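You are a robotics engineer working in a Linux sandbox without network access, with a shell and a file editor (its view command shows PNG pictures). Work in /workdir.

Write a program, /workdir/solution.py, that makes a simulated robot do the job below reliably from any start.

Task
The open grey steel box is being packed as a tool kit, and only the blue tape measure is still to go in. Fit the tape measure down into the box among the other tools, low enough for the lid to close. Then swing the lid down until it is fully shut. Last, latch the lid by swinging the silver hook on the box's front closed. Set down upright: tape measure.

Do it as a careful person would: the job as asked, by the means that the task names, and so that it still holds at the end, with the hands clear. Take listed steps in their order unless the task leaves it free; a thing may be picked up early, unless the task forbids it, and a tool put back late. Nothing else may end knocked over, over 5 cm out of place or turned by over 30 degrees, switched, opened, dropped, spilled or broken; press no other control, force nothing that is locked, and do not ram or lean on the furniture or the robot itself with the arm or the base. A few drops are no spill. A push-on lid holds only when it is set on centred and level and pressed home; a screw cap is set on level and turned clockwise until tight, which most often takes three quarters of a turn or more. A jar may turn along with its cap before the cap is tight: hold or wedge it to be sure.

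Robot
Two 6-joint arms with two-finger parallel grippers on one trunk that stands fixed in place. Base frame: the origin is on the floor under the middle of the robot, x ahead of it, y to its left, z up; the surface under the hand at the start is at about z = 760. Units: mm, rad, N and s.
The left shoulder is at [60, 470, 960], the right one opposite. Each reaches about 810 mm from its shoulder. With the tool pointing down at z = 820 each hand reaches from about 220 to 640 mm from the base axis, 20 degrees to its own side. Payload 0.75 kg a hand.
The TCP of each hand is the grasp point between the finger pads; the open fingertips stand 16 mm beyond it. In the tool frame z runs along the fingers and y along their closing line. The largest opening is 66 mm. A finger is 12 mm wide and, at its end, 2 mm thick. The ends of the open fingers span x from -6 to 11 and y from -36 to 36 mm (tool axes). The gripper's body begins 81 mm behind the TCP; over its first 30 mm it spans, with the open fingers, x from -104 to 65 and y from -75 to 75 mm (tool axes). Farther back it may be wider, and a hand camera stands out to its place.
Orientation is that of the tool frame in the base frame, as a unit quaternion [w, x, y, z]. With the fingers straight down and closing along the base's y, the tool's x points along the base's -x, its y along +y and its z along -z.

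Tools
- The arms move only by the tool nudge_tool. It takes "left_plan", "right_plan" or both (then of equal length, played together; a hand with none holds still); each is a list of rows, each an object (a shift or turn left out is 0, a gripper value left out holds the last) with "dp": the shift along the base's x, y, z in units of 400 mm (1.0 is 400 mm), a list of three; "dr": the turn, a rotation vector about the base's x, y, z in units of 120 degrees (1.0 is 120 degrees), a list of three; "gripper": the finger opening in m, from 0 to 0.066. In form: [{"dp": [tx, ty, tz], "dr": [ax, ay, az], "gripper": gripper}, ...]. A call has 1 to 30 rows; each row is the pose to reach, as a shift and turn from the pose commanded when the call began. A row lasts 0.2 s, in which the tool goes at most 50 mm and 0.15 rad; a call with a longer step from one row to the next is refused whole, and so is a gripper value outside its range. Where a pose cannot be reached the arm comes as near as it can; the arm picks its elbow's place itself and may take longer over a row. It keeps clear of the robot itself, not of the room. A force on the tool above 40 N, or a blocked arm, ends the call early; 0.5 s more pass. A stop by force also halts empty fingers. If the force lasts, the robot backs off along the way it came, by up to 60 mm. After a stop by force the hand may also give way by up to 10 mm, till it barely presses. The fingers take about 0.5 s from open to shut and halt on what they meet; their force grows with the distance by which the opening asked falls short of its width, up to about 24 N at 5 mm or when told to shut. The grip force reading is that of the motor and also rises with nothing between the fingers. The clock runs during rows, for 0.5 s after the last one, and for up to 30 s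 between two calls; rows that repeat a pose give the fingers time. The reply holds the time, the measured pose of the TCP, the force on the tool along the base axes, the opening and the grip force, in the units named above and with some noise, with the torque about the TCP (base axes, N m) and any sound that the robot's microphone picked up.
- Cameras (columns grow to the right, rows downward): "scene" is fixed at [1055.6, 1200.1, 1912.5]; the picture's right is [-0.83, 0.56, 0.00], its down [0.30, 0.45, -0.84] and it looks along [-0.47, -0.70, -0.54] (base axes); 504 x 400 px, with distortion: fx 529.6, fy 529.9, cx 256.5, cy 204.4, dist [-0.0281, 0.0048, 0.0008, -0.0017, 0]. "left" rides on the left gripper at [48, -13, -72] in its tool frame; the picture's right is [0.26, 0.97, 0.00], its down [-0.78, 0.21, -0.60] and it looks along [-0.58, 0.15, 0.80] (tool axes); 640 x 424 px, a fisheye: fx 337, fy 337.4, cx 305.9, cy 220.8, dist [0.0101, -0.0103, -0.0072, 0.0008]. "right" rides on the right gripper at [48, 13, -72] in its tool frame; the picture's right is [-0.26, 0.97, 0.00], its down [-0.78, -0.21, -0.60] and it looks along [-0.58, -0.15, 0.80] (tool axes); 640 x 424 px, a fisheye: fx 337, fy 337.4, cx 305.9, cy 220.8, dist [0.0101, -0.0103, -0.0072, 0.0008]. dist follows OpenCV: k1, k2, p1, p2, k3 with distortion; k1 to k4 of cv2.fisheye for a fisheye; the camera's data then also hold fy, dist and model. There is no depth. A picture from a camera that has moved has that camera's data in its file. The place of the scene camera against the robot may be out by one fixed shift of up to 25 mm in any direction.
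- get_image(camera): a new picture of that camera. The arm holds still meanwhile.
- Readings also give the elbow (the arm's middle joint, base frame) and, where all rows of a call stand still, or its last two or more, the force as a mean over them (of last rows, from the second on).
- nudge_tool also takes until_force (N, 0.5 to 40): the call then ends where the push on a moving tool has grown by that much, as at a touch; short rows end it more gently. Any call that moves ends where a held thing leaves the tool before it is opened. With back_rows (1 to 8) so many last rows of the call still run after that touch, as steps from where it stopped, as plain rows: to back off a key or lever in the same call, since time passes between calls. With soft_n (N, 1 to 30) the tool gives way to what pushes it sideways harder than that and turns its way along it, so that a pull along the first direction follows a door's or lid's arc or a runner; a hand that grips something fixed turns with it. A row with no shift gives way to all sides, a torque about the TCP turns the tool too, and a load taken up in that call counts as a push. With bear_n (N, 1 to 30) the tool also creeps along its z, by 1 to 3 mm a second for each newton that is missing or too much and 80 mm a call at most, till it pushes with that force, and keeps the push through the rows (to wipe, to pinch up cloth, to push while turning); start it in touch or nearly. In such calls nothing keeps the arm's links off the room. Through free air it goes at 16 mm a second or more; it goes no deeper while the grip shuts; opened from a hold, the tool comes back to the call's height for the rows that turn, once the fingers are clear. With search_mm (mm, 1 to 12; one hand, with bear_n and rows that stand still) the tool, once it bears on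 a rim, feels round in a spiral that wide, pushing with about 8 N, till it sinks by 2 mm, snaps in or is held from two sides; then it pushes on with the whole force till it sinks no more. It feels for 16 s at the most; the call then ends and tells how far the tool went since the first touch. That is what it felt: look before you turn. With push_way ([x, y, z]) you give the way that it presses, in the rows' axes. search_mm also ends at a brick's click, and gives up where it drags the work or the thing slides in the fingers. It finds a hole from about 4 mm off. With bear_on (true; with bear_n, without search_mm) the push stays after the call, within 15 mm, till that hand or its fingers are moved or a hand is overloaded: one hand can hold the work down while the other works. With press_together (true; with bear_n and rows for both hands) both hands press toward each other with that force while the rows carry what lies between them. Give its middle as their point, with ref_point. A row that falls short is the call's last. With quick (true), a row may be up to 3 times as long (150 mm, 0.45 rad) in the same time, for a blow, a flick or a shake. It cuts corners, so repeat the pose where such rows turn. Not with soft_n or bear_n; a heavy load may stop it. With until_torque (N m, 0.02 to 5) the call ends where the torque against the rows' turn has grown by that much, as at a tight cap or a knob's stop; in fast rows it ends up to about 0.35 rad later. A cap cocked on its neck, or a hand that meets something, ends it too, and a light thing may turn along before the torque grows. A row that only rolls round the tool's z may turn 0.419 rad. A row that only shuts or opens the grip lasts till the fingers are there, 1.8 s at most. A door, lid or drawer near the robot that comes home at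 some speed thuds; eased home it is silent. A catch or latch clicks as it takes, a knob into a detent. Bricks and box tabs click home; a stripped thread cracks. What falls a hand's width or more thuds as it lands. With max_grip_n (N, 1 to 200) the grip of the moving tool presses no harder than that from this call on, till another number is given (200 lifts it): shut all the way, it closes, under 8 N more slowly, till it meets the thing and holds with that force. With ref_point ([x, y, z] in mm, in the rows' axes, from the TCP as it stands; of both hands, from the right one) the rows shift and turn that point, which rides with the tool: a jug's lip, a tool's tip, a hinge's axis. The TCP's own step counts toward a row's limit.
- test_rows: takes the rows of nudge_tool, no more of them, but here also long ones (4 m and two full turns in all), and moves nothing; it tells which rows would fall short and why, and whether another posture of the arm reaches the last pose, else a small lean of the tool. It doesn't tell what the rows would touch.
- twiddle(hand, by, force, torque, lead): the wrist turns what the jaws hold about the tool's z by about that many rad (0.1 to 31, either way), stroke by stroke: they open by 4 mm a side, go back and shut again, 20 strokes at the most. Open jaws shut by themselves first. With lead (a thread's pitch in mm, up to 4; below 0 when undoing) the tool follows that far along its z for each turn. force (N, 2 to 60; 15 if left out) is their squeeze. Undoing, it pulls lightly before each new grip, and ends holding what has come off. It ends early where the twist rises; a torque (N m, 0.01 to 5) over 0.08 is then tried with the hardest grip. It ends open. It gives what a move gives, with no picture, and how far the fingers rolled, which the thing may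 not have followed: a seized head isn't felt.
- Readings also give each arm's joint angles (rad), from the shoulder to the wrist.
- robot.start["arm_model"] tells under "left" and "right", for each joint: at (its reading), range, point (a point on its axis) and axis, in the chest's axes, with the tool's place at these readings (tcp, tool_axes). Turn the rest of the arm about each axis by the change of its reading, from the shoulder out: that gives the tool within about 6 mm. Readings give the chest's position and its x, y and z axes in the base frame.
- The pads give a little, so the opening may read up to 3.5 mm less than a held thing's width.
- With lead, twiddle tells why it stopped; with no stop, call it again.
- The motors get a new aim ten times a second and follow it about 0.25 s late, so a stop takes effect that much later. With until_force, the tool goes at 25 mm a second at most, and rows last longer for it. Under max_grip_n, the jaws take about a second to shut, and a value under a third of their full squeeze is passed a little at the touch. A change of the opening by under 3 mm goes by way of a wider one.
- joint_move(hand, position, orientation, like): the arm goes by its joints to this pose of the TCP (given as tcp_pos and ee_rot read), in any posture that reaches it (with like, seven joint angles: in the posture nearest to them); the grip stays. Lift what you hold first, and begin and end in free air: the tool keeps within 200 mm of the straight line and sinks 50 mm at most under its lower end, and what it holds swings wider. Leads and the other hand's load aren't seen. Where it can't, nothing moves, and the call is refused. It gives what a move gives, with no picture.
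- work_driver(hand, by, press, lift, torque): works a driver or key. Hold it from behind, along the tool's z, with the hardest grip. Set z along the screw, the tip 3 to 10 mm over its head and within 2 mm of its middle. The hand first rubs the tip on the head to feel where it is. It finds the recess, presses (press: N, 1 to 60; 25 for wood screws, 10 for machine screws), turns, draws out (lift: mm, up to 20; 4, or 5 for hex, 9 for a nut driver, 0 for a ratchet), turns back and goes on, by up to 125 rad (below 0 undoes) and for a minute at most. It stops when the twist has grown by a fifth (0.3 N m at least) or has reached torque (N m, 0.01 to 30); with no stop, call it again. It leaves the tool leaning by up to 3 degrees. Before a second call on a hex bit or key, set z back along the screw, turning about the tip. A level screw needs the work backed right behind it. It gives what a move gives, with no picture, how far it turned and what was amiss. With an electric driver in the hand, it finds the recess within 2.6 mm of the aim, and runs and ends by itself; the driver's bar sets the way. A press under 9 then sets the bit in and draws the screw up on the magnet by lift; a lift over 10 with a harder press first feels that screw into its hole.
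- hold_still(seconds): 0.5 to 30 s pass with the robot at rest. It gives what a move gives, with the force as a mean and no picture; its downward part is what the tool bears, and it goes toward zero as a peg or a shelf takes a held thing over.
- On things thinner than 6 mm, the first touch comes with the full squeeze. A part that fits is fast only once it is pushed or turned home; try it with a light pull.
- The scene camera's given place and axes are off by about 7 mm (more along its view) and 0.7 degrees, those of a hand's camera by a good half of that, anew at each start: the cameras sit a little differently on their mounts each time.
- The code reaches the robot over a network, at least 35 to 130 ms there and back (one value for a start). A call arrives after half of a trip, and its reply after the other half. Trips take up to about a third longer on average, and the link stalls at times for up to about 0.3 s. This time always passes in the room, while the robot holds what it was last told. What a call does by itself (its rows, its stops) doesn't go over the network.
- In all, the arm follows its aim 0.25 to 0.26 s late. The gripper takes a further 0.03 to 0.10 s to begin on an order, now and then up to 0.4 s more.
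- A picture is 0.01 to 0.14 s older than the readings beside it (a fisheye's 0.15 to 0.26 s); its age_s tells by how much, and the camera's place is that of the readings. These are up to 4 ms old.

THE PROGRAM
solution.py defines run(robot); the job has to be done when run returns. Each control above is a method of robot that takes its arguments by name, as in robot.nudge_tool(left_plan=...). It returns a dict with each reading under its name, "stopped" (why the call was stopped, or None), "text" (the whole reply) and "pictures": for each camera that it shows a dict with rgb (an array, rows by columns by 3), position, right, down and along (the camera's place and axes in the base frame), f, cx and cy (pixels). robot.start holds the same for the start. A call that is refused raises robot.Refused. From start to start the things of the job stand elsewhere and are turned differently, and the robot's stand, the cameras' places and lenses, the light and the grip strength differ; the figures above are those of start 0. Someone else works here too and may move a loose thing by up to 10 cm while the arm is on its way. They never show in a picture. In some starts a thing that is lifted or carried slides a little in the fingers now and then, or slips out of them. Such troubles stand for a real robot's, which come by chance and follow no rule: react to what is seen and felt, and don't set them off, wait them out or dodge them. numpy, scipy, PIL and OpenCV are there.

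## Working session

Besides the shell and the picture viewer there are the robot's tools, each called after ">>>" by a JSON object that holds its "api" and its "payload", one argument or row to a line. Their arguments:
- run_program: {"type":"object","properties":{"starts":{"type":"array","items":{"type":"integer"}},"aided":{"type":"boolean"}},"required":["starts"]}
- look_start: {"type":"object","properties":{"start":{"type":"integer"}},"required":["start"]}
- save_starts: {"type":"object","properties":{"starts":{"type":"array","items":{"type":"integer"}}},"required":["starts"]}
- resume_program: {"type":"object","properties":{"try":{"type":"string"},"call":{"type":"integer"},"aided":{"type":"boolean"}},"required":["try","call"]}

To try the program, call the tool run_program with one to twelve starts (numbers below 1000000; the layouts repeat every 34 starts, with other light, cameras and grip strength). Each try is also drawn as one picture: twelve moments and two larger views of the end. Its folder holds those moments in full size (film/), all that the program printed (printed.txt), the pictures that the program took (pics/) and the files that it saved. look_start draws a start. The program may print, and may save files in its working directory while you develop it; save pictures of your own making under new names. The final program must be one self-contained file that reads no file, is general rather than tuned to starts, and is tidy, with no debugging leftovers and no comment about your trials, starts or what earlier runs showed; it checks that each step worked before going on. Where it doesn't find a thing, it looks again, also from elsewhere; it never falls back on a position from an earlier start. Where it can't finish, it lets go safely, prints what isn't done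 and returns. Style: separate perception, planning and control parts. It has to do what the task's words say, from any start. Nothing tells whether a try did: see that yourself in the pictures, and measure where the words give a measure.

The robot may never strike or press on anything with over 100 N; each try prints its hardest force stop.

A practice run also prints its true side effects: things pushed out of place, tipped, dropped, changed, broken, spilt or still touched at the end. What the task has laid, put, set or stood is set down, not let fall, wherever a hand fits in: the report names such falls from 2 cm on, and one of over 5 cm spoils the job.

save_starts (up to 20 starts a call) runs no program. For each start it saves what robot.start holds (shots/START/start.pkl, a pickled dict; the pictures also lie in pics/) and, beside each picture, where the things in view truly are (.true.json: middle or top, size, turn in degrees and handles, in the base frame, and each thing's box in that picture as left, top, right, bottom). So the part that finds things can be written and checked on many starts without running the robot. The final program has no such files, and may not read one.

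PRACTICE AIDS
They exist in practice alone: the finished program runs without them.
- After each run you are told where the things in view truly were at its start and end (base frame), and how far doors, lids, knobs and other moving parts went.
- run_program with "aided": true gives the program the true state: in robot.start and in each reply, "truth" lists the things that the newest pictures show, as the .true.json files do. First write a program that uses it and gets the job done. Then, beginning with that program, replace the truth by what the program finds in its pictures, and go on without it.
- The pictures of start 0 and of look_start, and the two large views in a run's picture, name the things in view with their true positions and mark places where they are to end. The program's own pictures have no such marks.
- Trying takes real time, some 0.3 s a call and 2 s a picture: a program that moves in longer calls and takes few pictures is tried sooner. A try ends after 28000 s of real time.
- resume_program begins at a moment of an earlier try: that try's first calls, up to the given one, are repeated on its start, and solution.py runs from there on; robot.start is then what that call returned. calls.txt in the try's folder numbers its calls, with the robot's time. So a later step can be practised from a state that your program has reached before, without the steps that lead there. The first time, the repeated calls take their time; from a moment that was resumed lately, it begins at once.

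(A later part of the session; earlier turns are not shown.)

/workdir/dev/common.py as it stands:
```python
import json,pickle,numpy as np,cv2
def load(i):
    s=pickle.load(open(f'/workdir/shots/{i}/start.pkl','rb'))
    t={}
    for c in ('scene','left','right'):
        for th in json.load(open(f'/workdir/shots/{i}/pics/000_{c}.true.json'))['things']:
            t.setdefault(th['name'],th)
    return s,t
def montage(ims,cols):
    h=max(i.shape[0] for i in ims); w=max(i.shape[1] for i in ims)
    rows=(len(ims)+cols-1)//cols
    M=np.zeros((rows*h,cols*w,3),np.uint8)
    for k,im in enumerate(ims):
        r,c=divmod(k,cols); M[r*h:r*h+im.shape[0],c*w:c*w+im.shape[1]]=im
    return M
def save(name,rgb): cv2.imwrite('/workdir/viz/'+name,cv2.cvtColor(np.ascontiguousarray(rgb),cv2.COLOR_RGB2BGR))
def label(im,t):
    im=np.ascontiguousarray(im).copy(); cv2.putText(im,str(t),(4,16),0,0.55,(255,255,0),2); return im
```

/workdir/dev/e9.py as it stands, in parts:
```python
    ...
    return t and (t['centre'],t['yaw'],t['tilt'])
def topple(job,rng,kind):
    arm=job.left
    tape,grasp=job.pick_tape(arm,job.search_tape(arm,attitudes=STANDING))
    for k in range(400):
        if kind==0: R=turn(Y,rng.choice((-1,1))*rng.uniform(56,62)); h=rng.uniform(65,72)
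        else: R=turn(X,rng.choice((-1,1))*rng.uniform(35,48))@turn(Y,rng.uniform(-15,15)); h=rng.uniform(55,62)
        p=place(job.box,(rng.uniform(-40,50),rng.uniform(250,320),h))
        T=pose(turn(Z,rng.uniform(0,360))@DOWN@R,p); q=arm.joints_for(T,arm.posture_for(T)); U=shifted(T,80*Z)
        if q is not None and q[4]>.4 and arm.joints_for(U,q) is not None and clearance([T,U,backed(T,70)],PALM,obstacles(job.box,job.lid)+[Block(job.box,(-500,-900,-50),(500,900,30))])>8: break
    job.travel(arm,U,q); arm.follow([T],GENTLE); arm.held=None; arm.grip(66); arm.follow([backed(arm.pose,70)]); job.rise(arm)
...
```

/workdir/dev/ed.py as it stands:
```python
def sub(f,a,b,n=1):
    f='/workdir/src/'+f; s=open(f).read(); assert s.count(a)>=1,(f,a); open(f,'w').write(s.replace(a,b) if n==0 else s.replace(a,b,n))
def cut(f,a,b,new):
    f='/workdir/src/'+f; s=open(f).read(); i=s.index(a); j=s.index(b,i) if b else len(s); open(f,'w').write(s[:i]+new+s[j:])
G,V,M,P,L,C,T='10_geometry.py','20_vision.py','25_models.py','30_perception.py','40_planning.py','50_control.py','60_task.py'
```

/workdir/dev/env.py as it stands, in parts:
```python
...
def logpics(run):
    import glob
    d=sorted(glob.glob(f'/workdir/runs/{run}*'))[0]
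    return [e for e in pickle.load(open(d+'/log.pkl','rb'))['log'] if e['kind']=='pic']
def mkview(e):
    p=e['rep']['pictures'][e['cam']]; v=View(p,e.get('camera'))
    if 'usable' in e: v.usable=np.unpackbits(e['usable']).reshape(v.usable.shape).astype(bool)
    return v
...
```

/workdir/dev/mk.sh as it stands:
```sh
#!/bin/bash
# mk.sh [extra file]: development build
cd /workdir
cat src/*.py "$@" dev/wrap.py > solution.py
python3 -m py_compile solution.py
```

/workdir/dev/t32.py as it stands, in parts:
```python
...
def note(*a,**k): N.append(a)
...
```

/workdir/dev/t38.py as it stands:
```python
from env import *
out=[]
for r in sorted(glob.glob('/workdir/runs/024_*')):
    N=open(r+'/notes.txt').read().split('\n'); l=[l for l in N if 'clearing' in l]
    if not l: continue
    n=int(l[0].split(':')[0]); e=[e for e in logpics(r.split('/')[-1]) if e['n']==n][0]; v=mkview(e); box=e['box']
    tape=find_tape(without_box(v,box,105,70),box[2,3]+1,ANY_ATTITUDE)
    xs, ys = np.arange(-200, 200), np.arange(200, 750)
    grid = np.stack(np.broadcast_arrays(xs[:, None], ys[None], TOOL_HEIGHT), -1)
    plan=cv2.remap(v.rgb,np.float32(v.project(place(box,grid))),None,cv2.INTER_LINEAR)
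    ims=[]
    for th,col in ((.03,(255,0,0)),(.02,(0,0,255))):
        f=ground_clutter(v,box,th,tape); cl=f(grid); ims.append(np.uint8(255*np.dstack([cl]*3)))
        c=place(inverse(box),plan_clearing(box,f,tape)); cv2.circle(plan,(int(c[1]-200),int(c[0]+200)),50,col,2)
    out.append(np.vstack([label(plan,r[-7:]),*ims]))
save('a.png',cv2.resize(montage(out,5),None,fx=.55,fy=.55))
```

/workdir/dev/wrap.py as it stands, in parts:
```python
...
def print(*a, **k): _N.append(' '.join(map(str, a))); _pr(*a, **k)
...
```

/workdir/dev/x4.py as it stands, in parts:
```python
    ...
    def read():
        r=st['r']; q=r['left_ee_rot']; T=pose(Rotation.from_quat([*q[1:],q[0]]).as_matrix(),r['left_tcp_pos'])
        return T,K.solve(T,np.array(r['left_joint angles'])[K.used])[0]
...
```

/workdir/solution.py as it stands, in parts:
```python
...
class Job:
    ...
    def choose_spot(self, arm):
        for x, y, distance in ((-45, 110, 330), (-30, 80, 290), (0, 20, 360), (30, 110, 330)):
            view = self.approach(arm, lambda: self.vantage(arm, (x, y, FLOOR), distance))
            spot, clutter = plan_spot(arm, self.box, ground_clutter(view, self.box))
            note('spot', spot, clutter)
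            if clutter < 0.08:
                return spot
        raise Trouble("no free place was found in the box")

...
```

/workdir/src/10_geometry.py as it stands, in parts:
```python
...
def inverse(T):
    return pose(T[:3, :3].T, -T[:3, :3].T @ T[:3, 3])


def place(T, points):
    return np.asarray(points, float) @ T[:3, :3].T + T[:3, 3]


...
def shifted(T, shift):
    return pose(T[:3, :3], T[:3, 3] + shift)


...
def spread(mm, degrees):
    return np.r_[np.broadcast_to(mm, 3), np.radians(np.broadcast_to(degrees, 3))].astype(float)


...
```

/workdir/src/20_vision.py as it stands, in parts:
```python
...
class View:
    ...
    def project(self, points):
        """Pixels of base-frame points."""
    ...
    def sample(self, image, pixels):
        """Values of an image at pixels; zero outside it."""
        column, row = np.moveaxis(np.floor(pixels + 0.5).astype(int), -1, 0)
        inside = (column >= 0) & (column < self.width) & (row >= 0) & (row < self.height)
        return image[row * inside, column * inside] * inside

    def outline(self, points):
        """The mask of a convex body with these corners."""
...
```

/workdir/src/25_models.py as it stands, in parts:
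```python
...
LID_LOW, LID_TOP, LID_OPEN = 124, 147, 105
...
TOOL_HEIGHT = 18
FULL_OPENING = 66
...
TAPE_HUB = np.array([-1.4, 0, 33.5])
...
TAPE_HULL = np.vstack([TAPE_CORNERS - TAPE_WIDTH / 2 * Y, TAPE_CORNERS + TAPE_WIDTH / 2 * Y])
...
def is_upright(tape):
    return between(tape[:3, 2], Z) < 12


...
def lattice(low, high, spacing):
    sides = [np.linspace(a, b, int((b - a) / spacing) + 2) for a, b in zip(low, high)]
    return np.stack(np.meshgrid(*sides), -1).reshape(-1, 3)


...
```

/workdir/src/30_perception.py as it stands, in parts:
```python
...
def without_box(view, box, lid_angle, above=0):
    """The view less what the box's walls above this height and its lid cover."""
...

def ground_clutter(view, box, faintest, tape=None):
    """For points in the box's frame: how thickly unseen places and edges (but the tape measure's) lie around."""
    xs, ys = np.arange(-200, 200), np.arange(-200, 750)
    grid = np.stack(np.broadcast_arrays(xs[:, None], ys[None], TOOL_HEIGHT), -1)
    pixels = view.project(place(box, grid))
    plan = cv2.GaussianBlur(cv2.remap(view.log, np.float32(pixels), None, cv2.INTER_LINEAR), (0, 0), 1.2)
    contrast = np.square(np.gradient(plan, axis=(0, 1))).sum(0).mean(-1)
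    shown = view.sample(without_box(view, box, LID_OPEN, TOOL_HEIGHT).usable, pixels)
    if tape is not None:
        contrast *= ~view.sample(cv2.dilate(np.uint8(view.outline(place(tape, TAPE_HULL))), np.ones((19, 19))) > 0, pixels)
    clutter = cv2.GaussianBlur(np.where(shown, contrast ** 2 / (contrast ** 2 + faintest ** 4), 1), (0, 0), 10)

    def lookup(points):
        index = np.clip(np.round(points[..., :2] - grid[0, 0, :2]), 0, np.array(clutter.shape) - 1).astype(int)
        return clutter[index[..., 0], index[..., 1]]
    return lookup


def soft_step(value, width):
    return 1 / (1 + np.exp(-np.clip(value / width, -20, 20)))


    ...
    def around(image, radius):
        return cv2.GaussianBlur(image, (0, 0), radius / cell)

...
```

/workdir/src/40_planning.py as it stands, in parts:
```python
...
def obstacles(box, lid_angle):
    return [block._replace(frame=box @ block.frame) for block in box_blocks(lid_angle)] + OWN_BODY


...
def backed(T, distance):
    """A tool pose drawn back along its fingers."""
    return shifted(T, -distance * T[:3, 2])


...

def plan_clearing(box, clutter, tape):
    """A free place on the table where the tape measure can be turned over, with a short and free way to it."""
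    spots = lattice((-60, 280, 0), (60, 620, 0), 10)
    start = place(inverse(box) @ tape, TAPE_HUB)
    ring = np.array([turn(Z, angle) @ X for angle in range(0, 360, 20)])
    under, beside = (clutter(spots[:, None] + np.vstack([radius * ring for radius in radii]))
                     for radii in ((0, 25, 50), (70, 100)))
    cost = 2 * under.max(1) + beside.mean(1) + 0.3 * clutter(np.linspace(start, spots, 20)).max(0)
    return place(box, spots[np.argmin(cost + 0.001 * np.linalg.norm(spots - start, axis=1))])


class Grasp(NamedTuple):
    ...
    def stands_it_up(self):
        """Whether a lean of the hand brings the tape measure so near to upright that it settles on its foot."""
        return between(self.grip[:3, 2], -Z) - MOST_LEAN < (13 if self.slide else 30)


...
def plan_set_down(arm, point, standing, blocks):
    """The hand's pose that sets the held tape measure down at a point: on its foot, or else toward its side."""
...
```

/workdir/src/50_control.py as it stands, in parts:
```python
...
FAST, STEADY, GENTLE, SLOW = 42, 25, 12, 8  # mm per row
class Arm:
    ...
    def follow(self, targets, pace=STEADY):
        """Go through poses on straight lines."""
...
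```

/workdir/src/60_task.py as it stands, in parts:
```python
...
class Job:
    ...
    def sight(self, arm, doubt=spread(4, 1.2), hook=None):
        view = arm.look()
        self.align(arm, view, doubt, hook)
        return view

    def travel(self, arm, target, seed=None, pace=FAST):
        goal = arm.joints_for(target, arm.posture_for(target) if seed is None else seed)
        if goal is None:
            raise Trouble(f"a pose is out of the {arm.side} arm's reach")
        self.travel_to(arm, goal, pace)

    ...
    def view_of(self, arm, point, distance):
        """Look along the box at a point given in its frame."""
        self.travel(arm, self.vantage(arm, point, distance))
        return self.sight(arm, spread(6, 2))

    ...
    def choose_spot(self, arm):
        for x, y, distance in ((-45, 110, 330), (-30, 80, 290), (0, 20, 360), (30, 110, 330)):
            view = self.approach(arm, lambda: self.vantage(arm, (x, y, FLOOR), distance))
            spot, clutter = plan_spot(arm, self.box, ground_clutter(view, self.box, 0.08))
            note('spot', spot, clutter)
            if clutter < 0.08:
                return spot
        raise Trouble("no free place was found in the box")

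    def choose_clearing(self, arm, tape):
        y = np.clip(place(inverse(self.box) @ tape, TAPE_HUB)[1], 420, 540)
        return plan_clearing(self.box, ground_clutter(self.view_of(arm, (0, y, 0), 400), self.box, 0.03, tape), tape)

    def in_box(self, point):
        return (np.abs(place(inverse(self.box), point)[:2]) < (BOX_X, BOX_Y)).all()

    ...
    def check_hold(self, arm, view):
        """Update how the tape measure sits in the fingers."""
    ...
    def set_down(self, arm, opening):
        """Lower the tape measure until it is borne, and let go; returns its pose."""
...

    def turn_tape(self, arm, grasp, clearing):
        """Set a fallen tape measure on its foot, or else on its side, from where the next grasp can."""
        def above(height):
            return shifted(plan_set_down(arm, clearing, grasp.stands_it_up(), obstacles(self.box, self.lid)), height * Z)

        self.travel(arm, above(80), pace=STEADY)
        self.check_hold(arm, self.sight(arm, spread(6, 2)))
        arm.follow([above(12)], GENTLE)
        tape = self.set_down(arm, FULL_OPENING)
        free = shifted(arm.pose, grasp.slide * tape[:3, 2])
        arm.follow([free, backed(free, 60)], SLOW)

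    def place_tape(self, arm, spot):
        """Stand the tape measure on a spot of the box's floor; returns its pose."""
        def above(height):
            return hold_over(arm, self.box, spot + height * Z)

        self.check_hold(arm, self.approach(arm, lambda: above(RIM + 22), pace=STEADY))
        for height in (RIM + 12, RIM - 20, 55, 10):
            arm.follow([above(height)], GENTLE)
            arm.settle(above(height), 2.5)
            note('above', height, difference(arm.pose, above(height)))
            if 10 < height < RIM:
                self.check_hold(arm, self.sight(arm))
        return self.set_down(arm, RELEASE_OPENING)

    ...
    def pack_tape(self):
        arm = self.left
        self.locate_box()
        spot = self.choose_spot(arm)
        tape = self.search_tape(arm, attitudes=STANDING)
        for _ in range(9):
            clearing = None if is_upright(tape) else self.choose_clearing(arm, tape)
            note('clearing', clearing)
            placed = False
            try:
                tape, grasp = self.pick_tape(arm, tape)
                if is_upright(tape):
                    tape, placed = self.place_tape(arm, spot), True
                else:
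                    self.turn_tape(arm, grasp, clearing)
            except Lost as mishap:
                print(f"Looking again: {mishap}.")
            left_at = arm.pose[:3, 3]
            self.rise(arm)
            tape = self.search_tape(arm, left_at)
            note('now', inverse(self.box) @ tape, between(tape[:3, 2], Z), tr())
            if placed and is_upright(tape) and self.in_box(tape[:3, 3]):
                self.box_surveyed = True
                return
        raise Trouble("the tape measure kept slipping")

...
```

View /workdir/viz/a.png

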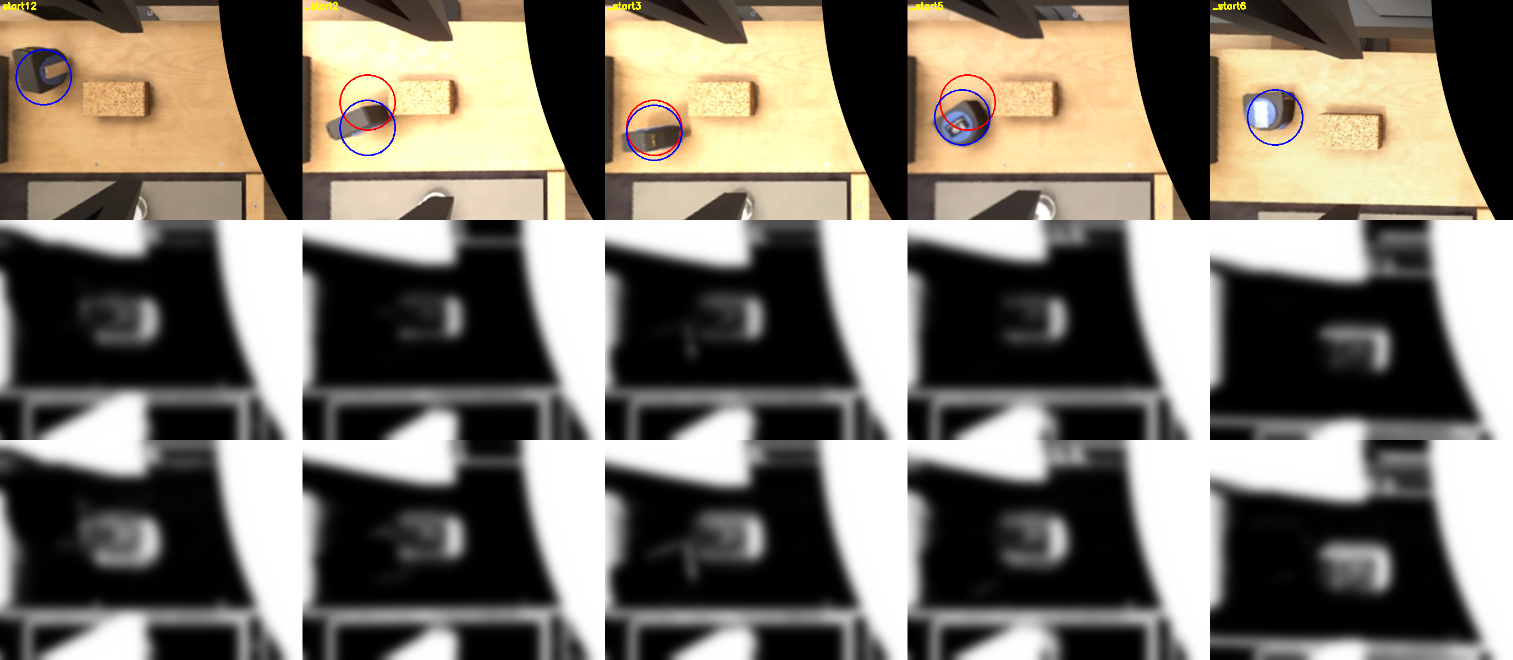

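```bash
cd /workdir/dev; python3 - <<'EOF'
from ed import *
cut(P,"def ground_clutter","def soft_step",'''def ground_clutter(view, box, tape=None):
    """For points in the box's frame: how thickly edges and unseen places lie around.

    With the tape measure's pose it is the table's clutter: all but that, down to a few times the table's grain."""
    xs, ys = np.arange(-200, 200), np.arange(-200, 750)
    grid = np.stack(np.broadcast_arrays(xs[:, None], ys[None], TOOL_HEIGHT), -1)
    pixels = view.project(place(box, grid))
    plan = cv2.GaussianBlur(cv2.remap(view.log, np.float32(pixels), None, cv2.INTER_LINEAR), (0, 0), 1.2)
    contrast = np.sqrt(np.square(np.gradient(plan, axis=(0, 1))).sum(0).mean(-1))
    shown = view.sample(without_box(view, box, LID_OPEN, TOOL_HEIGHT).usable, pixels)
    faintest = 0.08
    if tape is not None:
        faintest = 4 * np.median(contrast[shown]) + 0.002
        covered = cv2.dilate(np.uint8(view.outline(place(tape, TAPE_HULL))), np.ones((19, 19)))
        contrast[view.sample(covered, pixels) > 0] = 0
    clutter = cv2.GaussianBlur(np.where(shown, contrast ** 4 / (contrast ** 4 + faintest ** 4), 1), (0, 0), 10)

    def lookup(points):
        index = np.clip(np.round(points[..., :2] - grid[0, 0, :2]), 0, np.array(clutter.shape) - 1).astype(int)
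        return clutter[index[..., 0], index[..., 1]]
    return lookup


''')
sub(L,'''def plan_clearing(box, clutter, tape):
    """A free place on the table where the tape measure can be turned over, with a short and free way to it."""
    spots = lattice((-60, 280, 0), (60, 620, 0), 10)''','''def plan_clearing(box, clutter, tape, standing):
    """A free place on the table, by a short and free way; a tape measure laid on its side needs more room."""
    spots = lattice((-60, 280 if standing else 400, 0), (60, 620, 0), 10)''')
sub(T,"ground_clutter(view, self.box, 0.08))","ground_clutter(view, self.box))")
cut(T,"    def choose_clearing","    def in_box",'''    def survey_table(self, arm, tape):
        y = np.clip(place(inverse(self.box) @ tape, TAPE_HUB)[1], 470, 560)
        return ground_clutter(self.view_of(arm, (0, y, 0), 400), self.box, tape)

''')
cut(T,"    def turn_tape","    def place_tape",'''    def turn_tape(self, arm, tape, grasp, clutter):
        """Set a fallen tape measure on its foot, or else on its side, from where the next grasp can."""
        standing = grasp.stands_it_up()
        clearing = plan_clearing(self.box, clutter, tape, standing)
        note('clearing', clearing)

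        def above(height):
            return shifted(plan_set_down(arm, clearing, standing, obstacles(self.box, self.lid)), height * Z)

        self.travel(arm, above(80), pace=STEADY)
        self.check_hold(arm, self.sight(arm, spread(6, 2)))
        arm.follow([above(12)], GENTLE)
        tape = self.set_down(arm, FULL_OPENING)
        free = shifted(arm.pose, grasp.slide * tape[:3, 2])
        arm.follow([free, backed(free, 60)], SLOW)

''')
sub(T,'''            clearing = None if is_upright(tape) else self.choose_clearing(arm, tape)
            note('clearing', clearing)
''','''            clutter = None if is_upright(tape) else self.survey_table(arm, tape)
''')
sub(T,"self.turn_tape(arm, grasp, clearing)","self.turn_tape(arm, tape, grasp, clutter)")
EOF
sed -i 's/for th,col in ((.03,(255,0,0)),(.02,(0,0,255))):/for th,col in ((1,(255,0,0)),(0,(0,0,255))):/; s/ground_clutter(v,box,th,tape)/ground_clutter(v,box,tape)/; s/plan_clearing(box,f,tape)/plan_clearing(box,f,tape,th)/; s/\*ims\]/ims[0]]/' t38.py; python3 t38.py
```

```text
(no output)
```

View /workdir/viz/a.png

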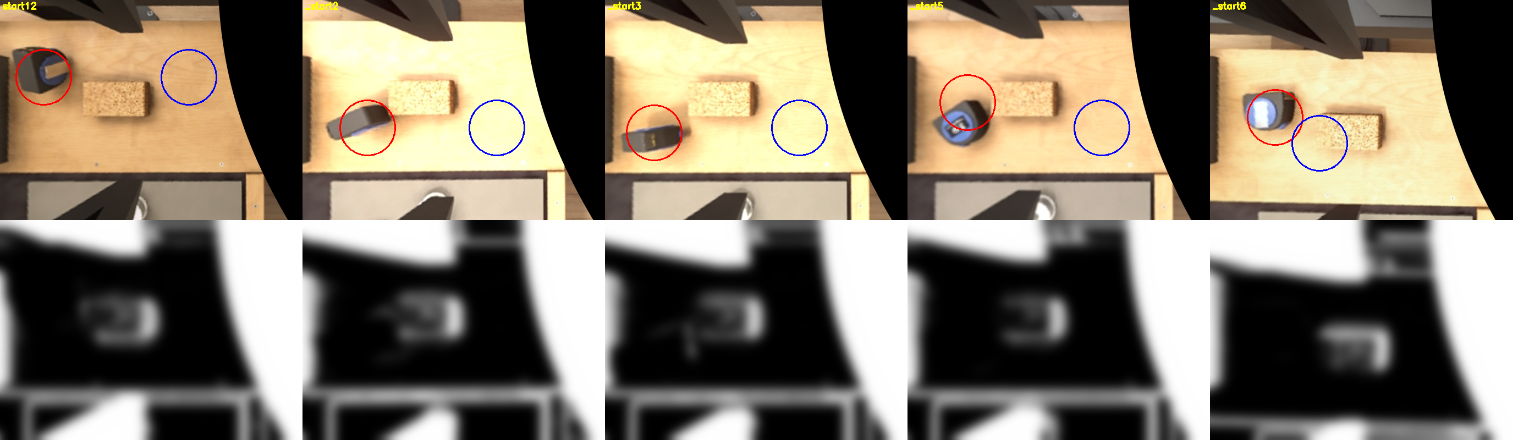

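```bash
cd /workdir/dev; cat > t39.py <<'EOF'
from env import *
out=[]
for r in sorted(glob.glob('/workdir/runs/024_*')):
    N=open(r+'/notes.txt').read().split('\n'); l=[l for l in N if 'clearing' in l]
    if not l: continue
    n=int(l[0].split(':')[0]); e=[e for e in logpics(r.split('/')[-1]) if e['n']==n][0]; v=mkview(e); box=e['box']
    xs, ys = np.arange(-200, 200), np.arange(200, 750)
    grid = np.stack(np.broadcast_arrays(xs[:, None], ys[None], TOOL_HEIGHT), -1); px=v.project(place(box,grid))
    plan = cv2.GaussianBlur(cv2.remap(v.log, np.float32(px), None, cv2.INTER_LINEAR), (0, 0), 1.2)
    c = np.sqrt(np.square(np.gradient(plan, axis=(0, 1))).sum(0).mean(-1))
    cb=cv2.GaussianBlur(c,(0,0),4); ref=np.median(cb[120:300,50:400]); sh=v.sample(v.usable,px)
    print(r[-7:],'table %.4f 90%% %.4f all %.4f'%(ref,np.percentile(cb[120:300,300:380],90),np.median(c[sh])))
    out.append(np.vstack([np.uint8(np.clip(np.dstack([cb/ref*40]*3),0,255)),np.uint8(255*np.dstack([cb>.007,cb>.01,cb>.014]))]))
save('a.png',cv2.resize(montage(out,5),None,fx=.55,fy=.55))
EOF
python3 t39.py
```

```text
start12 table 0.0050 90% 0.0056 all 0.0058
_start2 table 0.0039 90% 0.0040 all 0.0038
_start3 table 0.0051 90% 0.0048 all 0.0048
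_start5 table 0.0051 90% 0.0047 all 0.0053
_start6 table 0.0055 90% 0.0444 all 0.0050
```

View /workdir/viz/a.png

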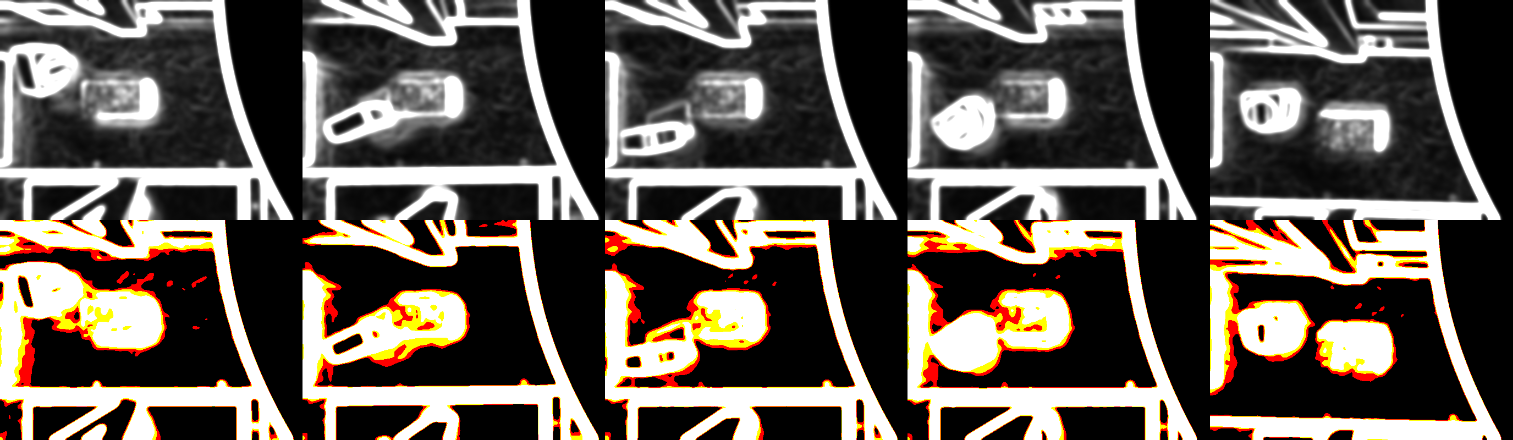

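```bash
cd /workdir/dev; python3 - <<'EOF'
from ed import *
sub(P,'''        faintest = 4 * np.median(contrast[shown]) + 0.002
        covered = cv2.dilate(np.uint8(view.outline(place(tape, TAPE_HULL))), np.ones((19, 19)))
        contrast[view.sample(covered, pixels) > 0] = 0
''','''        faintest = 2.5 * np.median(contrast[shown])
        covered = cv2.dilate(np.uint8(view.outline(place(tape, TAPE_HULL))), np.ones((19, 19)))
        contrast = cv2.GaussianBlur(contrast * (view.sample(covered, pixels) == 0), (0, 0), 3)
''')
sub(L,"lattice((-60, 280 if standing else 400, 0), (60, 620, 0), 10)","lattice((-60, 280, 0), (60, 620, 0), 10)")
sub(L,'''    return place(box, spots[np.argmin(cost + 0.001 * np.linalg.norm(spots - start, axis=1))])''','''    cost += 0.001 * np.linalg.norm(spots - start, axis=1) + 0.006 * (not standing) * np.maximum(400 - spots[:, 1], 0)
    return place(box, spots[cost.argmin()])''')
EOF
python3 t38.py; cd ..; sed -i 's/^def topple(job,rng,kind):/def topple(job,rng,kind):\n    try: _topple(job,rng,kind)\n    except Lost: note("LOST in topple"); job.rise(job.left)\ndef _topple(job,rng,kind):/' dev/e9.py; bash dev/mk.sh dev/e9.py
```

```text
(no output)
```

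View /workdir/viz/a.png

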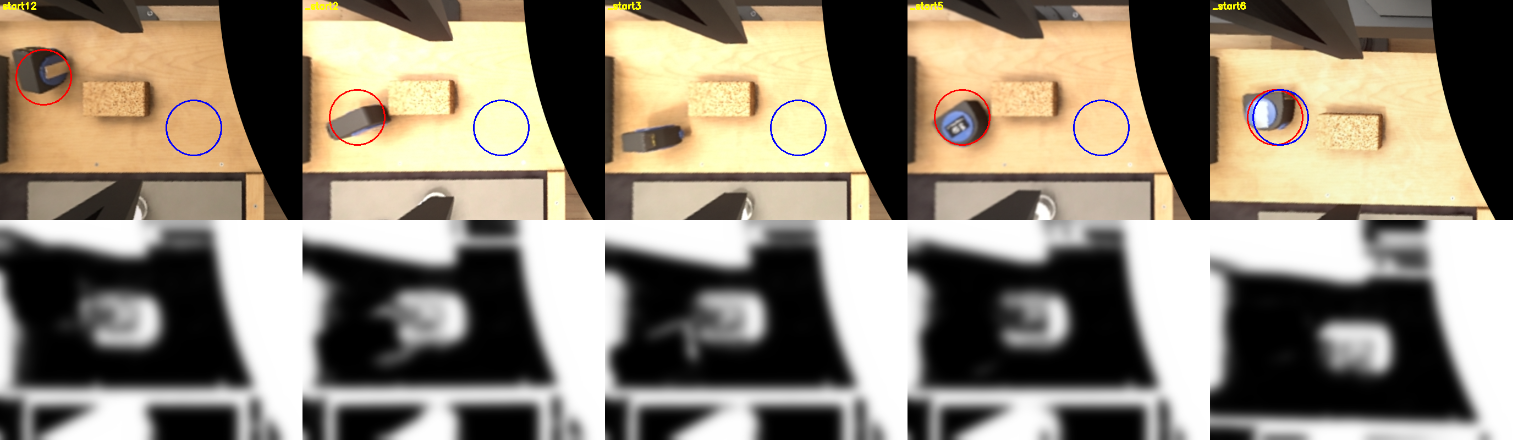

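>>> {"api": "run_program", "payload": {
  "starts": [5,6,14,19,25,28,37,41],
  "aided": true
}}

```text
start 5: the simulator could not run this start; take another

start 6: the simulator could not run this start; take another

start 14: the simulator could not run this start; take another

start 19: the simulator could not run this start; take another

start 25: the simulator could not run this start; take another

start 28: the simulator could not run this start; take another

start 37: the simulator could not run this start; take another

start 41: the simulator could not run this start; take another
```

```bash
cd /workdir; df -h . /tmp | cat; free -m; du -sh runs; ls runs | tail -12; python3 -c "import solution; print('imports')"; ps aux --sort=-%mem | head -5 | cut -c1-150
```

```text
Filesystem      Size  Used Avail Use% Mounted on
/dev/vda        252G  3.4G   78G   5% /
/dev/vda        252G  3.4G   78G   5% /
               total        used        free      shared  buff/cache   available
Mem:            3987         332        3351          13         527        3654
Swap:              0           0           0
1.8G	runs
022_start5
022_start6
023_start66
023_start67
023_start68
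023_start69
024_start12
024_start19
024_start2
024_start3
024_start5
024_start6
imports
USER       PID %CPU %MEM    VSZ   RSS TTY      STAT START   TIME COMMAND
root         1  0.2  0.2  62440 11576 ?        S<Ll 17:08   0:28 /process_api --firecracker-init --addr 0.0.0.0:2024 --max-ws-buffer-size 32768 --bloc
agent      440  0.0  0.1   5980  4948 ?        Ss   17:08   0:00 bash /dev/fd/3
agent     5837  0.0  0.1   7112  4212 ?        R    21:06   0:00 ps aux --sort=-%mem
```

>>> {"api": "run_program", "payload": {
  "starts": [5,14],
  "aided": true
}}

```text
start 5: the program ran to its end; ended at 304 s after 142 calls; force stops 0; side effects: none; picture: runs/026_start5/film.png
truly, at the start (base frame, mm): tape measure middle [269.0, 131.0, 793.0], turned -172.0 degrees; safe box top [370.0, -100.0, 764.0], turned -90.0 degrees; battery box lid middle [518.0, -99.0, 980.0], turned to 105.0 degrees (shut 0.0, open 105.0); battery box hook middle [261.0, -126.0, 857.0], turned to 70.0 degrees (shut 0.0, open 70.0); sanding block middle [350.0, 310.0, 775.0], turned -90.0 degrees; black propeller middle [611.0, -397.0, 874.0], turned -134.0 degrees; motor bell middle [627.0, -413.0, 874.0], turned to 0.0 degrees (shut 0.0, open 360.0)
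truly, at the end (base frame, mm): tape measure middle [334.0, 16.0, 797.0], turned -90.0 degrees; safe box top [370.0, -100.0, 764.0], turned -90.0 degrees; battery box lid middle [518.0, -99.0, 980.0], turned to 105.0 degrees (shut 0.0, open 105.0); battery box hook middle [261.0, -126.0, 857.0], turned to 70.0 degrees (shut 0.0, open 70.0); torch middle [370.0, -10.0, 786.0], turned -90.0 degrees; stubby screwdriver middle [413.0, -45.0, 780.0], turned -90.0 degrees; steel battery box middle [370.0, -100.0, 821.0], turned -90.0 degrees; sanding block middle [350.0, 310.0, 775.0], turned -90.0 degrees; spring clamp middle [392.0, -206.0, 776.0], turned -90.0 degrees; plug adapter middle [581.0, 47.0, 764.0], turned -75.0 degrees; black propeller middle [611.0, -397.0, 874.0], turned -134.0 degrees; motor bell middle [627.0, -413.0, 874.0], turned to 0.0 degrees (shut 0.0, open 360.0); solder reel middle [555.0, 335.0, 779.0], turned -90.0 degrees
truly, parts that move: battery box lid turns from 0 (shut) to 105 (open) degrees: 105 at the start, 105 to 105 on the way, 105 at the end; battery box hook turns from 0 (shut) to 70 (open) degrees: 70 at the start, 70 to 70 on the way, 70 at the end; motor bell turns from 0 (shut) to 360 (open) degrees: 0 at the start, 0 to 0 on the way, 0 at the end; hot air switch slides from 0 (shut) to 10 (open) mm: 0 at the start, 0 to 0 on the way, 0 at the end
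Looking again: the tape measure slipped out of the fingers.
Looking again: the tape measure slipped out of the fingers.
packed

start 14: the program ran to its end; ended at 305 s after 141 calls; force stops 0; side effects: none; picture: runs/026_start14/film.png
truly, at the start (base frame, mm): tape measure middle [330.0, 145.0, 793.0], turned -157.0 degrees; safe box top [395.0, -147.0, 764.0], turned -86.0 degrees; battery box lid middle [542.0, -135.0, 980.0], turned to 105.0 degrees (shut 0.0, open 105.0); battery box hook middle [288.0, -180.0, 857.0], turned to 70.0 degrees (shut 0.0, open 70.0); sanding block middle [400.0, 260.0, 775.0], turned -90.0 degrees
truly, at the end (base frame, mm): tape measure middle [348.0, -42.0, 797.0], turned -86.0 degrees; safe box top [395.0, -147.0, 764.0], turned -86.0 degrees; battery box lid middle [542.0, -135.0, 980.0], turned to 105.0 degrees (shut 0.0, open 105.0); battery box hook middle [288.0, -181.0, 857.0], turned to 70.0 degrees (shut 0.0, open 70.0); torch middle [388.0, -57.0, 786.0], turned -86.0 degrees; stubby screwdriver middle [434.0, -89.0, 780.0], turned -86.0 degrees; steel battery box middle [395.0, -147.0, 821.0], turned -86.0 degrees; sanding block middle [400.0, 260.0, 775.0], turned -90.0 degrees; spring clamp middle [424.0, -252.0, 776.0], turned -86.0 degrees; plug adapter middle [631.0, -3.0, 764.0], turned -75.0 degrees
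truly, parts that move: battery box lid turns from 0 (shut) to 105 (open) degrees: 105 at the start, 105 to 105 on the way, 105 at the end; battery box hook turns from 0 (shut) to 70 (open) degrees: 70 at the start, 70 to 70 on the way, 70 at the end; hot air switch slides from 0 (shut) to 10 (open) mm: 0 at the start, 0 to 0 on the way, 0 at the end
Looking again: the tape measure slipped out of the fingers.
Looking again: the tape measure slipped out of the fingers.
packed
```

```bash
cd /workdir; cat > dev/rec.sh <<'EOF'
#!/bin/bash
for d in /workdir/runs/$1*; do echo == $d; sed -n '/TOPPLED/,$p' $d/notes.txt | grep -E "truth|clearing|held|down \[|\] time|Looking|FAIL|Stopped|packed|grasp merit" | sed 's/stopped in row/row/; s/(left hand).*//; s/the tape measure //' | cut -c1-70 | tr '\n' '|'; echo; done
EOF
bash dev/rec.sh 026
```

```text
== /workdir/runs/026_start14
28: truth ([416.0, 150.0, 776.0], 78.0, 90)|30: grasp merit 8.57 (66, 11, True, 28)|44: held [-12.5 -0.4 15.8] 64.57 65.00|45: clearing [437.5 150.4 760.5]|49: held [-12.3 -1.0 15.1] 62.95 65.00|57: down [77.3 298.4 7.0 125.4] 13.17|63: truth ([443.0, 155.0, 793.0], 130.0, 1)|63: grasp merit 10.52 (66, 0, True, 0)|78: held [3.3 -0.4 18.1] 1.74 31.70|  [79] time_s: 166.6 row 7 |Looking again: slipped out of the fingers.|83: truth ([445.0, 150.0, 793.0], 129.0, 1)|83: grasp merit 10.51 (66, 0, True, 0)|98: held [2.8 -0.2 18.5] 1.88 31.50|  [99] time_s: 216.1 row 8 |Looking again: slipped out of the fingers.|103: truth ([444.0, 150.0, 793.0], 129.0, 1)|103: grasp merit 10.51 (66, 0, True, 0)|116: held [2.9 -0.3 18.1] 1.91 31.80|122: held [3.6 -0.9 25.2] 1.73 31.80|127: held [3.6 -0.9 25.4] 1.70 31.80|129: held [3.6 -1.0 25.6] 1.81 31.80|136: down [-39.7 108.3 13.3 -90.2] 3.67|141: truth ([348.0, -42.0, 797.0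], -86.0, 1)|packed|
== /workdir/runs/026_start5
28: truth ([413.0, 229.0, 793.0], -97.0, 155)|30: grasp merit 8.31 (66, 0, False, 5)|41: held [-0.0 -0.3 18.7] -151.46 31.50|42: clearing [412.8 442.5 759.7]|46: held [-0.4 -0.3 22.0] -152.40 31.50|53: down [39.4 516.8 57.9 11.6] 131.32|59: truth ([425.0, 430.0, 776.0], 4.0, 90)|61: grasp merit 8.13 (66, 11, True, 28)|70: grasp merit 8.12 (66, 11, True, 28)|84: held [17.7 1.1 15.7] -62.01 64.80|85: clearing [311.1 457.3 760.4]|  [87] time_s: 195.2 row 23 |Looking again: slipped out of the fingers.|90: truth ([277.0, 480.0, 793.0], 3.0, 1)|90: grasp merit 11.99 (66, 0, True, 0)|102: held [0.6 -0.4 20.4] 0.13 31.90|  [103] time_s: 233.6 row 8 |Looking again: slipped out of the fingers.|106: truth ([278.0, 481.0, 793.0], 2.0, 1)|106: grasp merit 12.00 (66, 0, True, 0)|117: held [2.3 -0.1 18.5] 5.86 31.70|121: held [2.4 -0.3 18.3] 6.11 31.70|125: held [2.6 -0.1 18.1] 6.31 31.70|129: held [2.4 -0.5 18.4] 6.15 31.70|137: down [-39.5 114.3 8.1 -90.4] 0.99|142: truth ([334.0, 16.0, 797.0], -90.0, 1)|packed|
```

```bash
cd /workdir/dev; python3 - <<'EOF'
from ed import *
sub(L,"((0, 25, 50), (70, 100))","((0, 25, 50), (70, 100, 130))")
EOF
cd ..; bash dev/mk.sh dev/e9.py
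```

```text
(no output)
```

>>> {"api": "run_program", "payload": {
  "starts": [6,19,25,28,37,41],
  "aided": true
}}

```text
start 6: the program ran to its end; ended at 192 s after 96 calls; force stops 0; side effects: none; picture: runs/027_start6/film.png
truly, at the start (base frame, mm): tape measure middle [411.0, 210.0, 793.0], turned -14.0 degrees; safe box top [322.0, -93.0, 764.0], turned -89.0 degrees; battery box lid middle [470.0, -88.0, 980.0], turned to 105.0 degrees (shut 0.0, open 105.0); battery box hook middle [214.0, -121.0, 857.0], turned to 70.0 degrees (shut 0.0, open 70.0); sanding block middle [350.0, 360.0, 775.0], turned -90.0 degrees; black propeller middle [611.0, -347.0, 874.0], turned -134.0 degrees; motor bell middle [627.0, -363.0, 874.0], turned to 0.0 degrees (shut 0.0, open 360.0)
truly, at the end (base frame, mm): tape measure middle [278.0, 16.0, 797.0], turned -89.0 degrees; safe box top [322.0, -93.0, 764.0], turned -89.0 degrees; battery box lid middle [470.0, -88.0, 980.0], turned to 105.0 degrees (shut 0.0, open 105.0); battery box hook middle [214.0, -121.0, 857.0], turned to 70.0 degrees (shut 0.0, open 70.0); torch middle [320.0, -3.0, 786.0], turned -89.0 degrees; stubby screwdriver middle [364.0, -37.0, 780.0], turned -89.0 degrees; steel battery box middle [322.0, -93.0, 821.0], turned -89.0 degrees; spring clamp middle [346.0, -199.0, 776.0], turned -89.0 degrees; sanding block middle [350.0, 360.0, 775.0], turned -90.0 degrees; plug adapter middle [581.0, 97.0, 764.0], turned -75.0 degrees; black propeller middle [611.0, -347.0, 874.0], turned -134.0 degrees; motor bell middle [627.0, -363.0, 874.0], turned to 0.0 degrees (shut 0.0, open 360.0)
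truly, parts that move: battery box lid turns from 0 (shut) to 105 (open) degrees: 105 at the start, 105 to 105 on the way, 105 at the end; battery box hook turns from 0 (shut) to 70 (open) degrees: 70 at the start, 70 to 70 on the way, 70 at the end; motor bell turns from 0 (shut) to 360 (open) degrees: 0 at the start, 0 to 0 on the way, 0 at the end
packed

start 19: the program ran to its end; ended at 196 s after 101 calls; force stops 0; side effects: none; picture: runs/027_start19/film.png
truly, at the start (base frame, mm): tape measure middle [308.0, 354.0, 793.0], turned 121.0 degrees; safe box top [411.0, -32.0, 764.0], turned -84.0 degrees; battery box lid middle [558.0, -14.0, 980.0], turned to 105.0 degrees (shut 0.0, open 105.0); battery box hook middle [306.0, -70.0, 857.0], turned to 70.0 degrees (shut 0.0, open 70.0); sanding block middle [400.0, 410.0, 775.0], turned -90.0 degrees
truly, at the end (base frame, mm): tape measure middle [358.0, 65.0, 797.0], turned -84.0 degrees; safe box top [411.0, -32.0, 764.0], turned -84.0 degrees; battery box lid middle [558.0, -14.0, 980.0], turned to 105.0 degrees (shut 0.0, open 105.0); battery box hook middle [306.0, -70.0, 857.0], turned to 70.0 degrees (shut 0.0, open 70.0); torch middle [401.0, 57.0, 786.0], turned -83.0 degrees; steel battery box middle [411.0, -32.0, 821.0], turned -84.0 degrees; stubby screwdriver middle [448.0, 28.0, 780.0], turned -84.0 degrees; spring clamp middle [445.0, -135.0, 776.0], turned -84.0 degrees; plug adapter middle [631.0, 147.0, 764.0], turned -75.0 degrees; pliers middle [635.0, 17.0, 768.0], turned -8.0 degrees; sanding block middle [402.0, 412.0, 775.0], turned -93.0 degrees
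truly, parts that move: battery box lid turns from 0 (shut) to 105 (open) degrees: 105 at the start, 105 to 105 on the way, 105 at the end; battery box hook turns from 0 (shut) to 70 (open) degrees: 70 at the start, 70 to 70 on the way, 70 at the end; hot air switch slides from 0 (shut) to 10 (open) mm: 0 at the start, 0 to 0 on the way, 0 at the end
packed

start 25: the program ran to its end; ended at 212 s after 111 calls; force stops 0; side effects: none; picture: runs/027_start25/film.png
truly, at the start (base frame, mm): tape measure middle [410.0, 176.0, 793.0], turned 148.0 degrees; safe box top [308.0, -130.0, 764.0], turned -90.0 degrees; battery box lid middle [456.0, -129.0, 980.0], turned to 105.0 degrees (shut 0.0, open 105.0); battery box hook middle [199.0, -156.0, 857.0], turned to 70.0 degrees (shut 0.0, open 70.0); sanding block middle [350.0, 310.0, 775.0], turned -90.0 degrees; black propeller middle [611.0, -397.0, 874.0], turned -134.0 degrees; motor bell middle [627.0, -413.0, 874.0], turned to 0.0 degrees (shut 0.0, open 360.0); spring clamp middle [330.0, -236.0, 776.0], turned -90.0 degrees
truly, at the end (base frame, mm): tape measure middle [269.0, -20.0, 797.0], turned -89.0 degrees; safe box top [308.0, -130.0, 764.0], turned -90.0 degrees; battery box lid middle [456.0, -129.0, 980.0], turned to 105.0 degrees (shut 0.0, open 105.0); battery box hook middle [199.0, -156.0, 857.0], turned to 70.0 degrees (shut 0.0, open 70.0); torch middle [308.0, -40.0, 786.0], turned -90.0 degrees; stubby screwdriver middle [351.0, -75.0, 780.0], turned -90.0 degrees; steel battery box middle [308.0, -130.0, 821.0], turned -90.0 degrees; spring clamp middle [330.0, -236.0, 776.0], turned -90.0 degrees; sanding block middle [350.0, 310.0, 775.0], turned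 -90.0 degrees; plug adapter middle [581.0, 47.0, 764.0], turned -75.0 degrees; pliers middle [585.0, -83.0, 768.0], turned -8.0 degrees; black propeller middle [611.0, -397.0, 874.0], turned -134.0 degrees; motor bell middle [627.0, -413.0, 874.0], turned to 0.0 degrees (shut 0.0, open 360.0)
truly, parts that move: battery box lid turns from 0 (shut) to 105 (open) degrees: 105 at the start, 105 to 105 on the way, 105 at the end; battery box hook turns from 0 (shut) to 70 (open) degrees: 70 at the start, 70 to 70 on the way, 70 at the end; motor bell turns from 0 (shut) to 360 (open) degrees: 0 at the start, 0 to 0 on the way, 0 at the end
packed

start 28: the program ran to its end; ended at 44 s after 22 calls; force stops 0; side effects: tape measure tipped; picture: runs/027_start28/film.png
truly, at the start (base frame, mm): tape measure middle [284.0, 396.0, 793.0], turned 101.0 degrees; safe box top [320.0, 68.0, 764.0], turned -95.0 degrees; battery box lid middle [467.0, 57.0, 980.0], turned to 105.0 degrees (shut 0.0, open 105.0); battery box hook middle [210.0, 52.0, 857.0], turned to 70.0 degrees (shut 0.0, open 70.0); sanding block middle [350.0, 460.0, 775.0], turned -90.0 degrees
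truly, at the end (base frame, mm): tape measure middle [453.0, 368.0, 793.0], turned -168.0 degrees; safe box top [320.0, 68.0, 764.0], turned -95.0 degrees; battery box lid middle [467.0, 57.0, 980.0], turned to 105.0 degrees (shut 0.0, open 105.0); battery box hook middle [210.0, 52.0, 857.0], turned to 70.0 degrees (shut 0.0, open 70.0); sanding block middle [350.0, 460.0, 775.0], turned -90.0 degrees; solder reel middle [555.0, 485.0, 779.0], turned -90.0 degrees; plug adapter middle [581.0, 197.0, 764.0], turned -75.0 degrees; stubby screwdriver middle [368.0, 119.0, 780.0], turned -95.0 degrees; torch middle [328.0, 158.0, 786.0], turned -95.0 degrees; iron's cord middle [708.0, 403.0, 772.0]; cross screwdriver middle [720.0, 263.0, 775.0], turned 3.0 degrees; soldering iron middle [768.0, 330.0, 803.0], turned 0.0 degrees; iron cradle middle [755.0, 330.0, 788.0], turned 0.0 degrees; flux pen middle [751.0, 478.0, 773.0], turned 6.0 degrees; steel battery box middle [320.0, 68.0, 821.0], turned -95.0 degrees; pliers middle [585.0, 67.0, 768.0], turned -8.0 degrees
truly, parts that move: battery box lid turns from 0 (shut) to 105 (open) degrees: 105 at the start, 105 to 105 on the way, 105 at the end; battery box hook turns from 0 (shut) to 70 (open) degrees: 70 at the start, 70 to 70 on the way, 70 at the end
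FAIL a pose is out of the left arm's reach

start 37: the program ran to its end; ended at 192 s after 100 calls; force stops 0; side effects: none; picture: runs/027_start37/film.png
truly, at the start (base frame, mm): tape measure middle [267.0, 380.0, 793.0], turned -81.0 degrees; safe box top [370.0, 0.0, 764.0], turned -90.0 degrees; battery box lid middle [518.0, 1.0, 980.0], turned to 105.0 degrees (shut 0.0, open 105.0); battery box hook middle [261.0, -26.0, 857.0], turned to 70.0 degrees (shut 0.0, open 70.0); sanding block middle [350.0, 410.0, 775.0], turned -90.0 degrees
truly, at the end (base frame, mm): tape measure middle [331.0, 111.0, 797.0], turned 90.0 degrees; safe box top [370.0, 0.0, 764.0], turned -90.0 degrees; battery box lid middle [518.0, 1.0, 980.0], turned to 105.0 degrees (shut 0.0, open 105.0); battery box hook middle [261.0, -26.0, 857.0], turned to 70.0 degrees (shut 0.0, open 70.0); torch middle [370.0, 90.0, 786.0], turned -90.0 degrees; stubby screwdriver middle [413.0, 55.0, 780.0], turned -90.0 degrees; steel battery box middle [370.0, 0.0, 821.0], turned -90.0 degrees; sanding block middle [350.0, 410.0, 775.0], turned -90.0 degrees; spring clamp middle [392.0, -106.0, 776.0], turned -90.0 degrees; plug adapter middle [581.0, 147.0, 764.0], turned -75.0 degrees; solder reel middle [555.0, 435.0, 779.0], turned -90.0 degrees
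truly, parts that move: battery box lid turns from 0 (shut) to 105 (open) degrees: 105 at the start, 105 to 105 on the way, 105 at the end; battery box hook turns from 0 (shut) to 70 (open) degrees: 70 at the start, 70 to 70 on the way, 70 at the end; hot air switch slides from 0 (shut) to 10 (open) mm: 0 at the start, 0 to 0 on the way, 0 at the end
packed

start 41: the program ran to its end; ended at 196 s after 100 calls; force stops 0; side effects: none; picture: runs/027_start41/film.png
truly, at the start (base frame, mm): tape measure middle [298.0, 374.0, 793.0], turned 142.0 degrees; safe box top [420.0, -50.0, 764.0], turned -90.0 degrees; battery box lid middle [568.0, -49.0, 980.0], turned to 105.0 degrees (shut 0.0, open 105.0); battery box hook middle [311.0, -76.0, 857.0], turned to 70.0 degrees (shut 0.0, open 70.0); sanding block middle [400.0, 360.0, 775.0], turned -90.0 degrees
truly, at the end (base frame, mm): tape measure middle [377.0, 57.0, 797.0], turned -90.0 degrees; safe box top [420.0, -50.0, 764.0], turned -90.0 degrees; battery box lid middle [568.0, -49.0, 980.0], turned to 105.0 degrees (shut 0.0, open 105.0); battery box hook middle [311.0, -76.0, 857.0], turned to 70.0 degrees (shut 0.0, open 70.0); torch middle [420.0, 40.0, 786.0], turned -90.0 degrees; steel battery box middle [420.0, -50.0, 821.0], turned -90.0 degrees; stubby screwdriver middle [463.0, 5.0, 780.0], turned -90.0 degrees; sanding block middle [400.0, 360.0, 775.0], turned -90.0 degrees; spring clamp middle [442.0, -156.0, 776.0], turned -90.0 degrees; plug adapter middle [631.0, 97.0, 764.0], turned -75.0 degrees; pliers middle [635.0, -33.0, 768.0], turned -8.0 degrees; solder reel middle [605.0, 385.0, 779.0], turned -90.0 degrees
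truly, parts that move: battery box lid turns from 0 (shut) to 105 (open) degrees: 105 at the start, 105 to 105 on the way, 105 at the end; battery box hook turns from 0 (shut) to 70 (open) degrees: 70 at the start, 70 to 70 on the way, 70 at the end; hot air switch slides from 0 (shut) to 10 (open) mm: 0 at the start, 0 to 0 on the way, 0 at the end
packed
```

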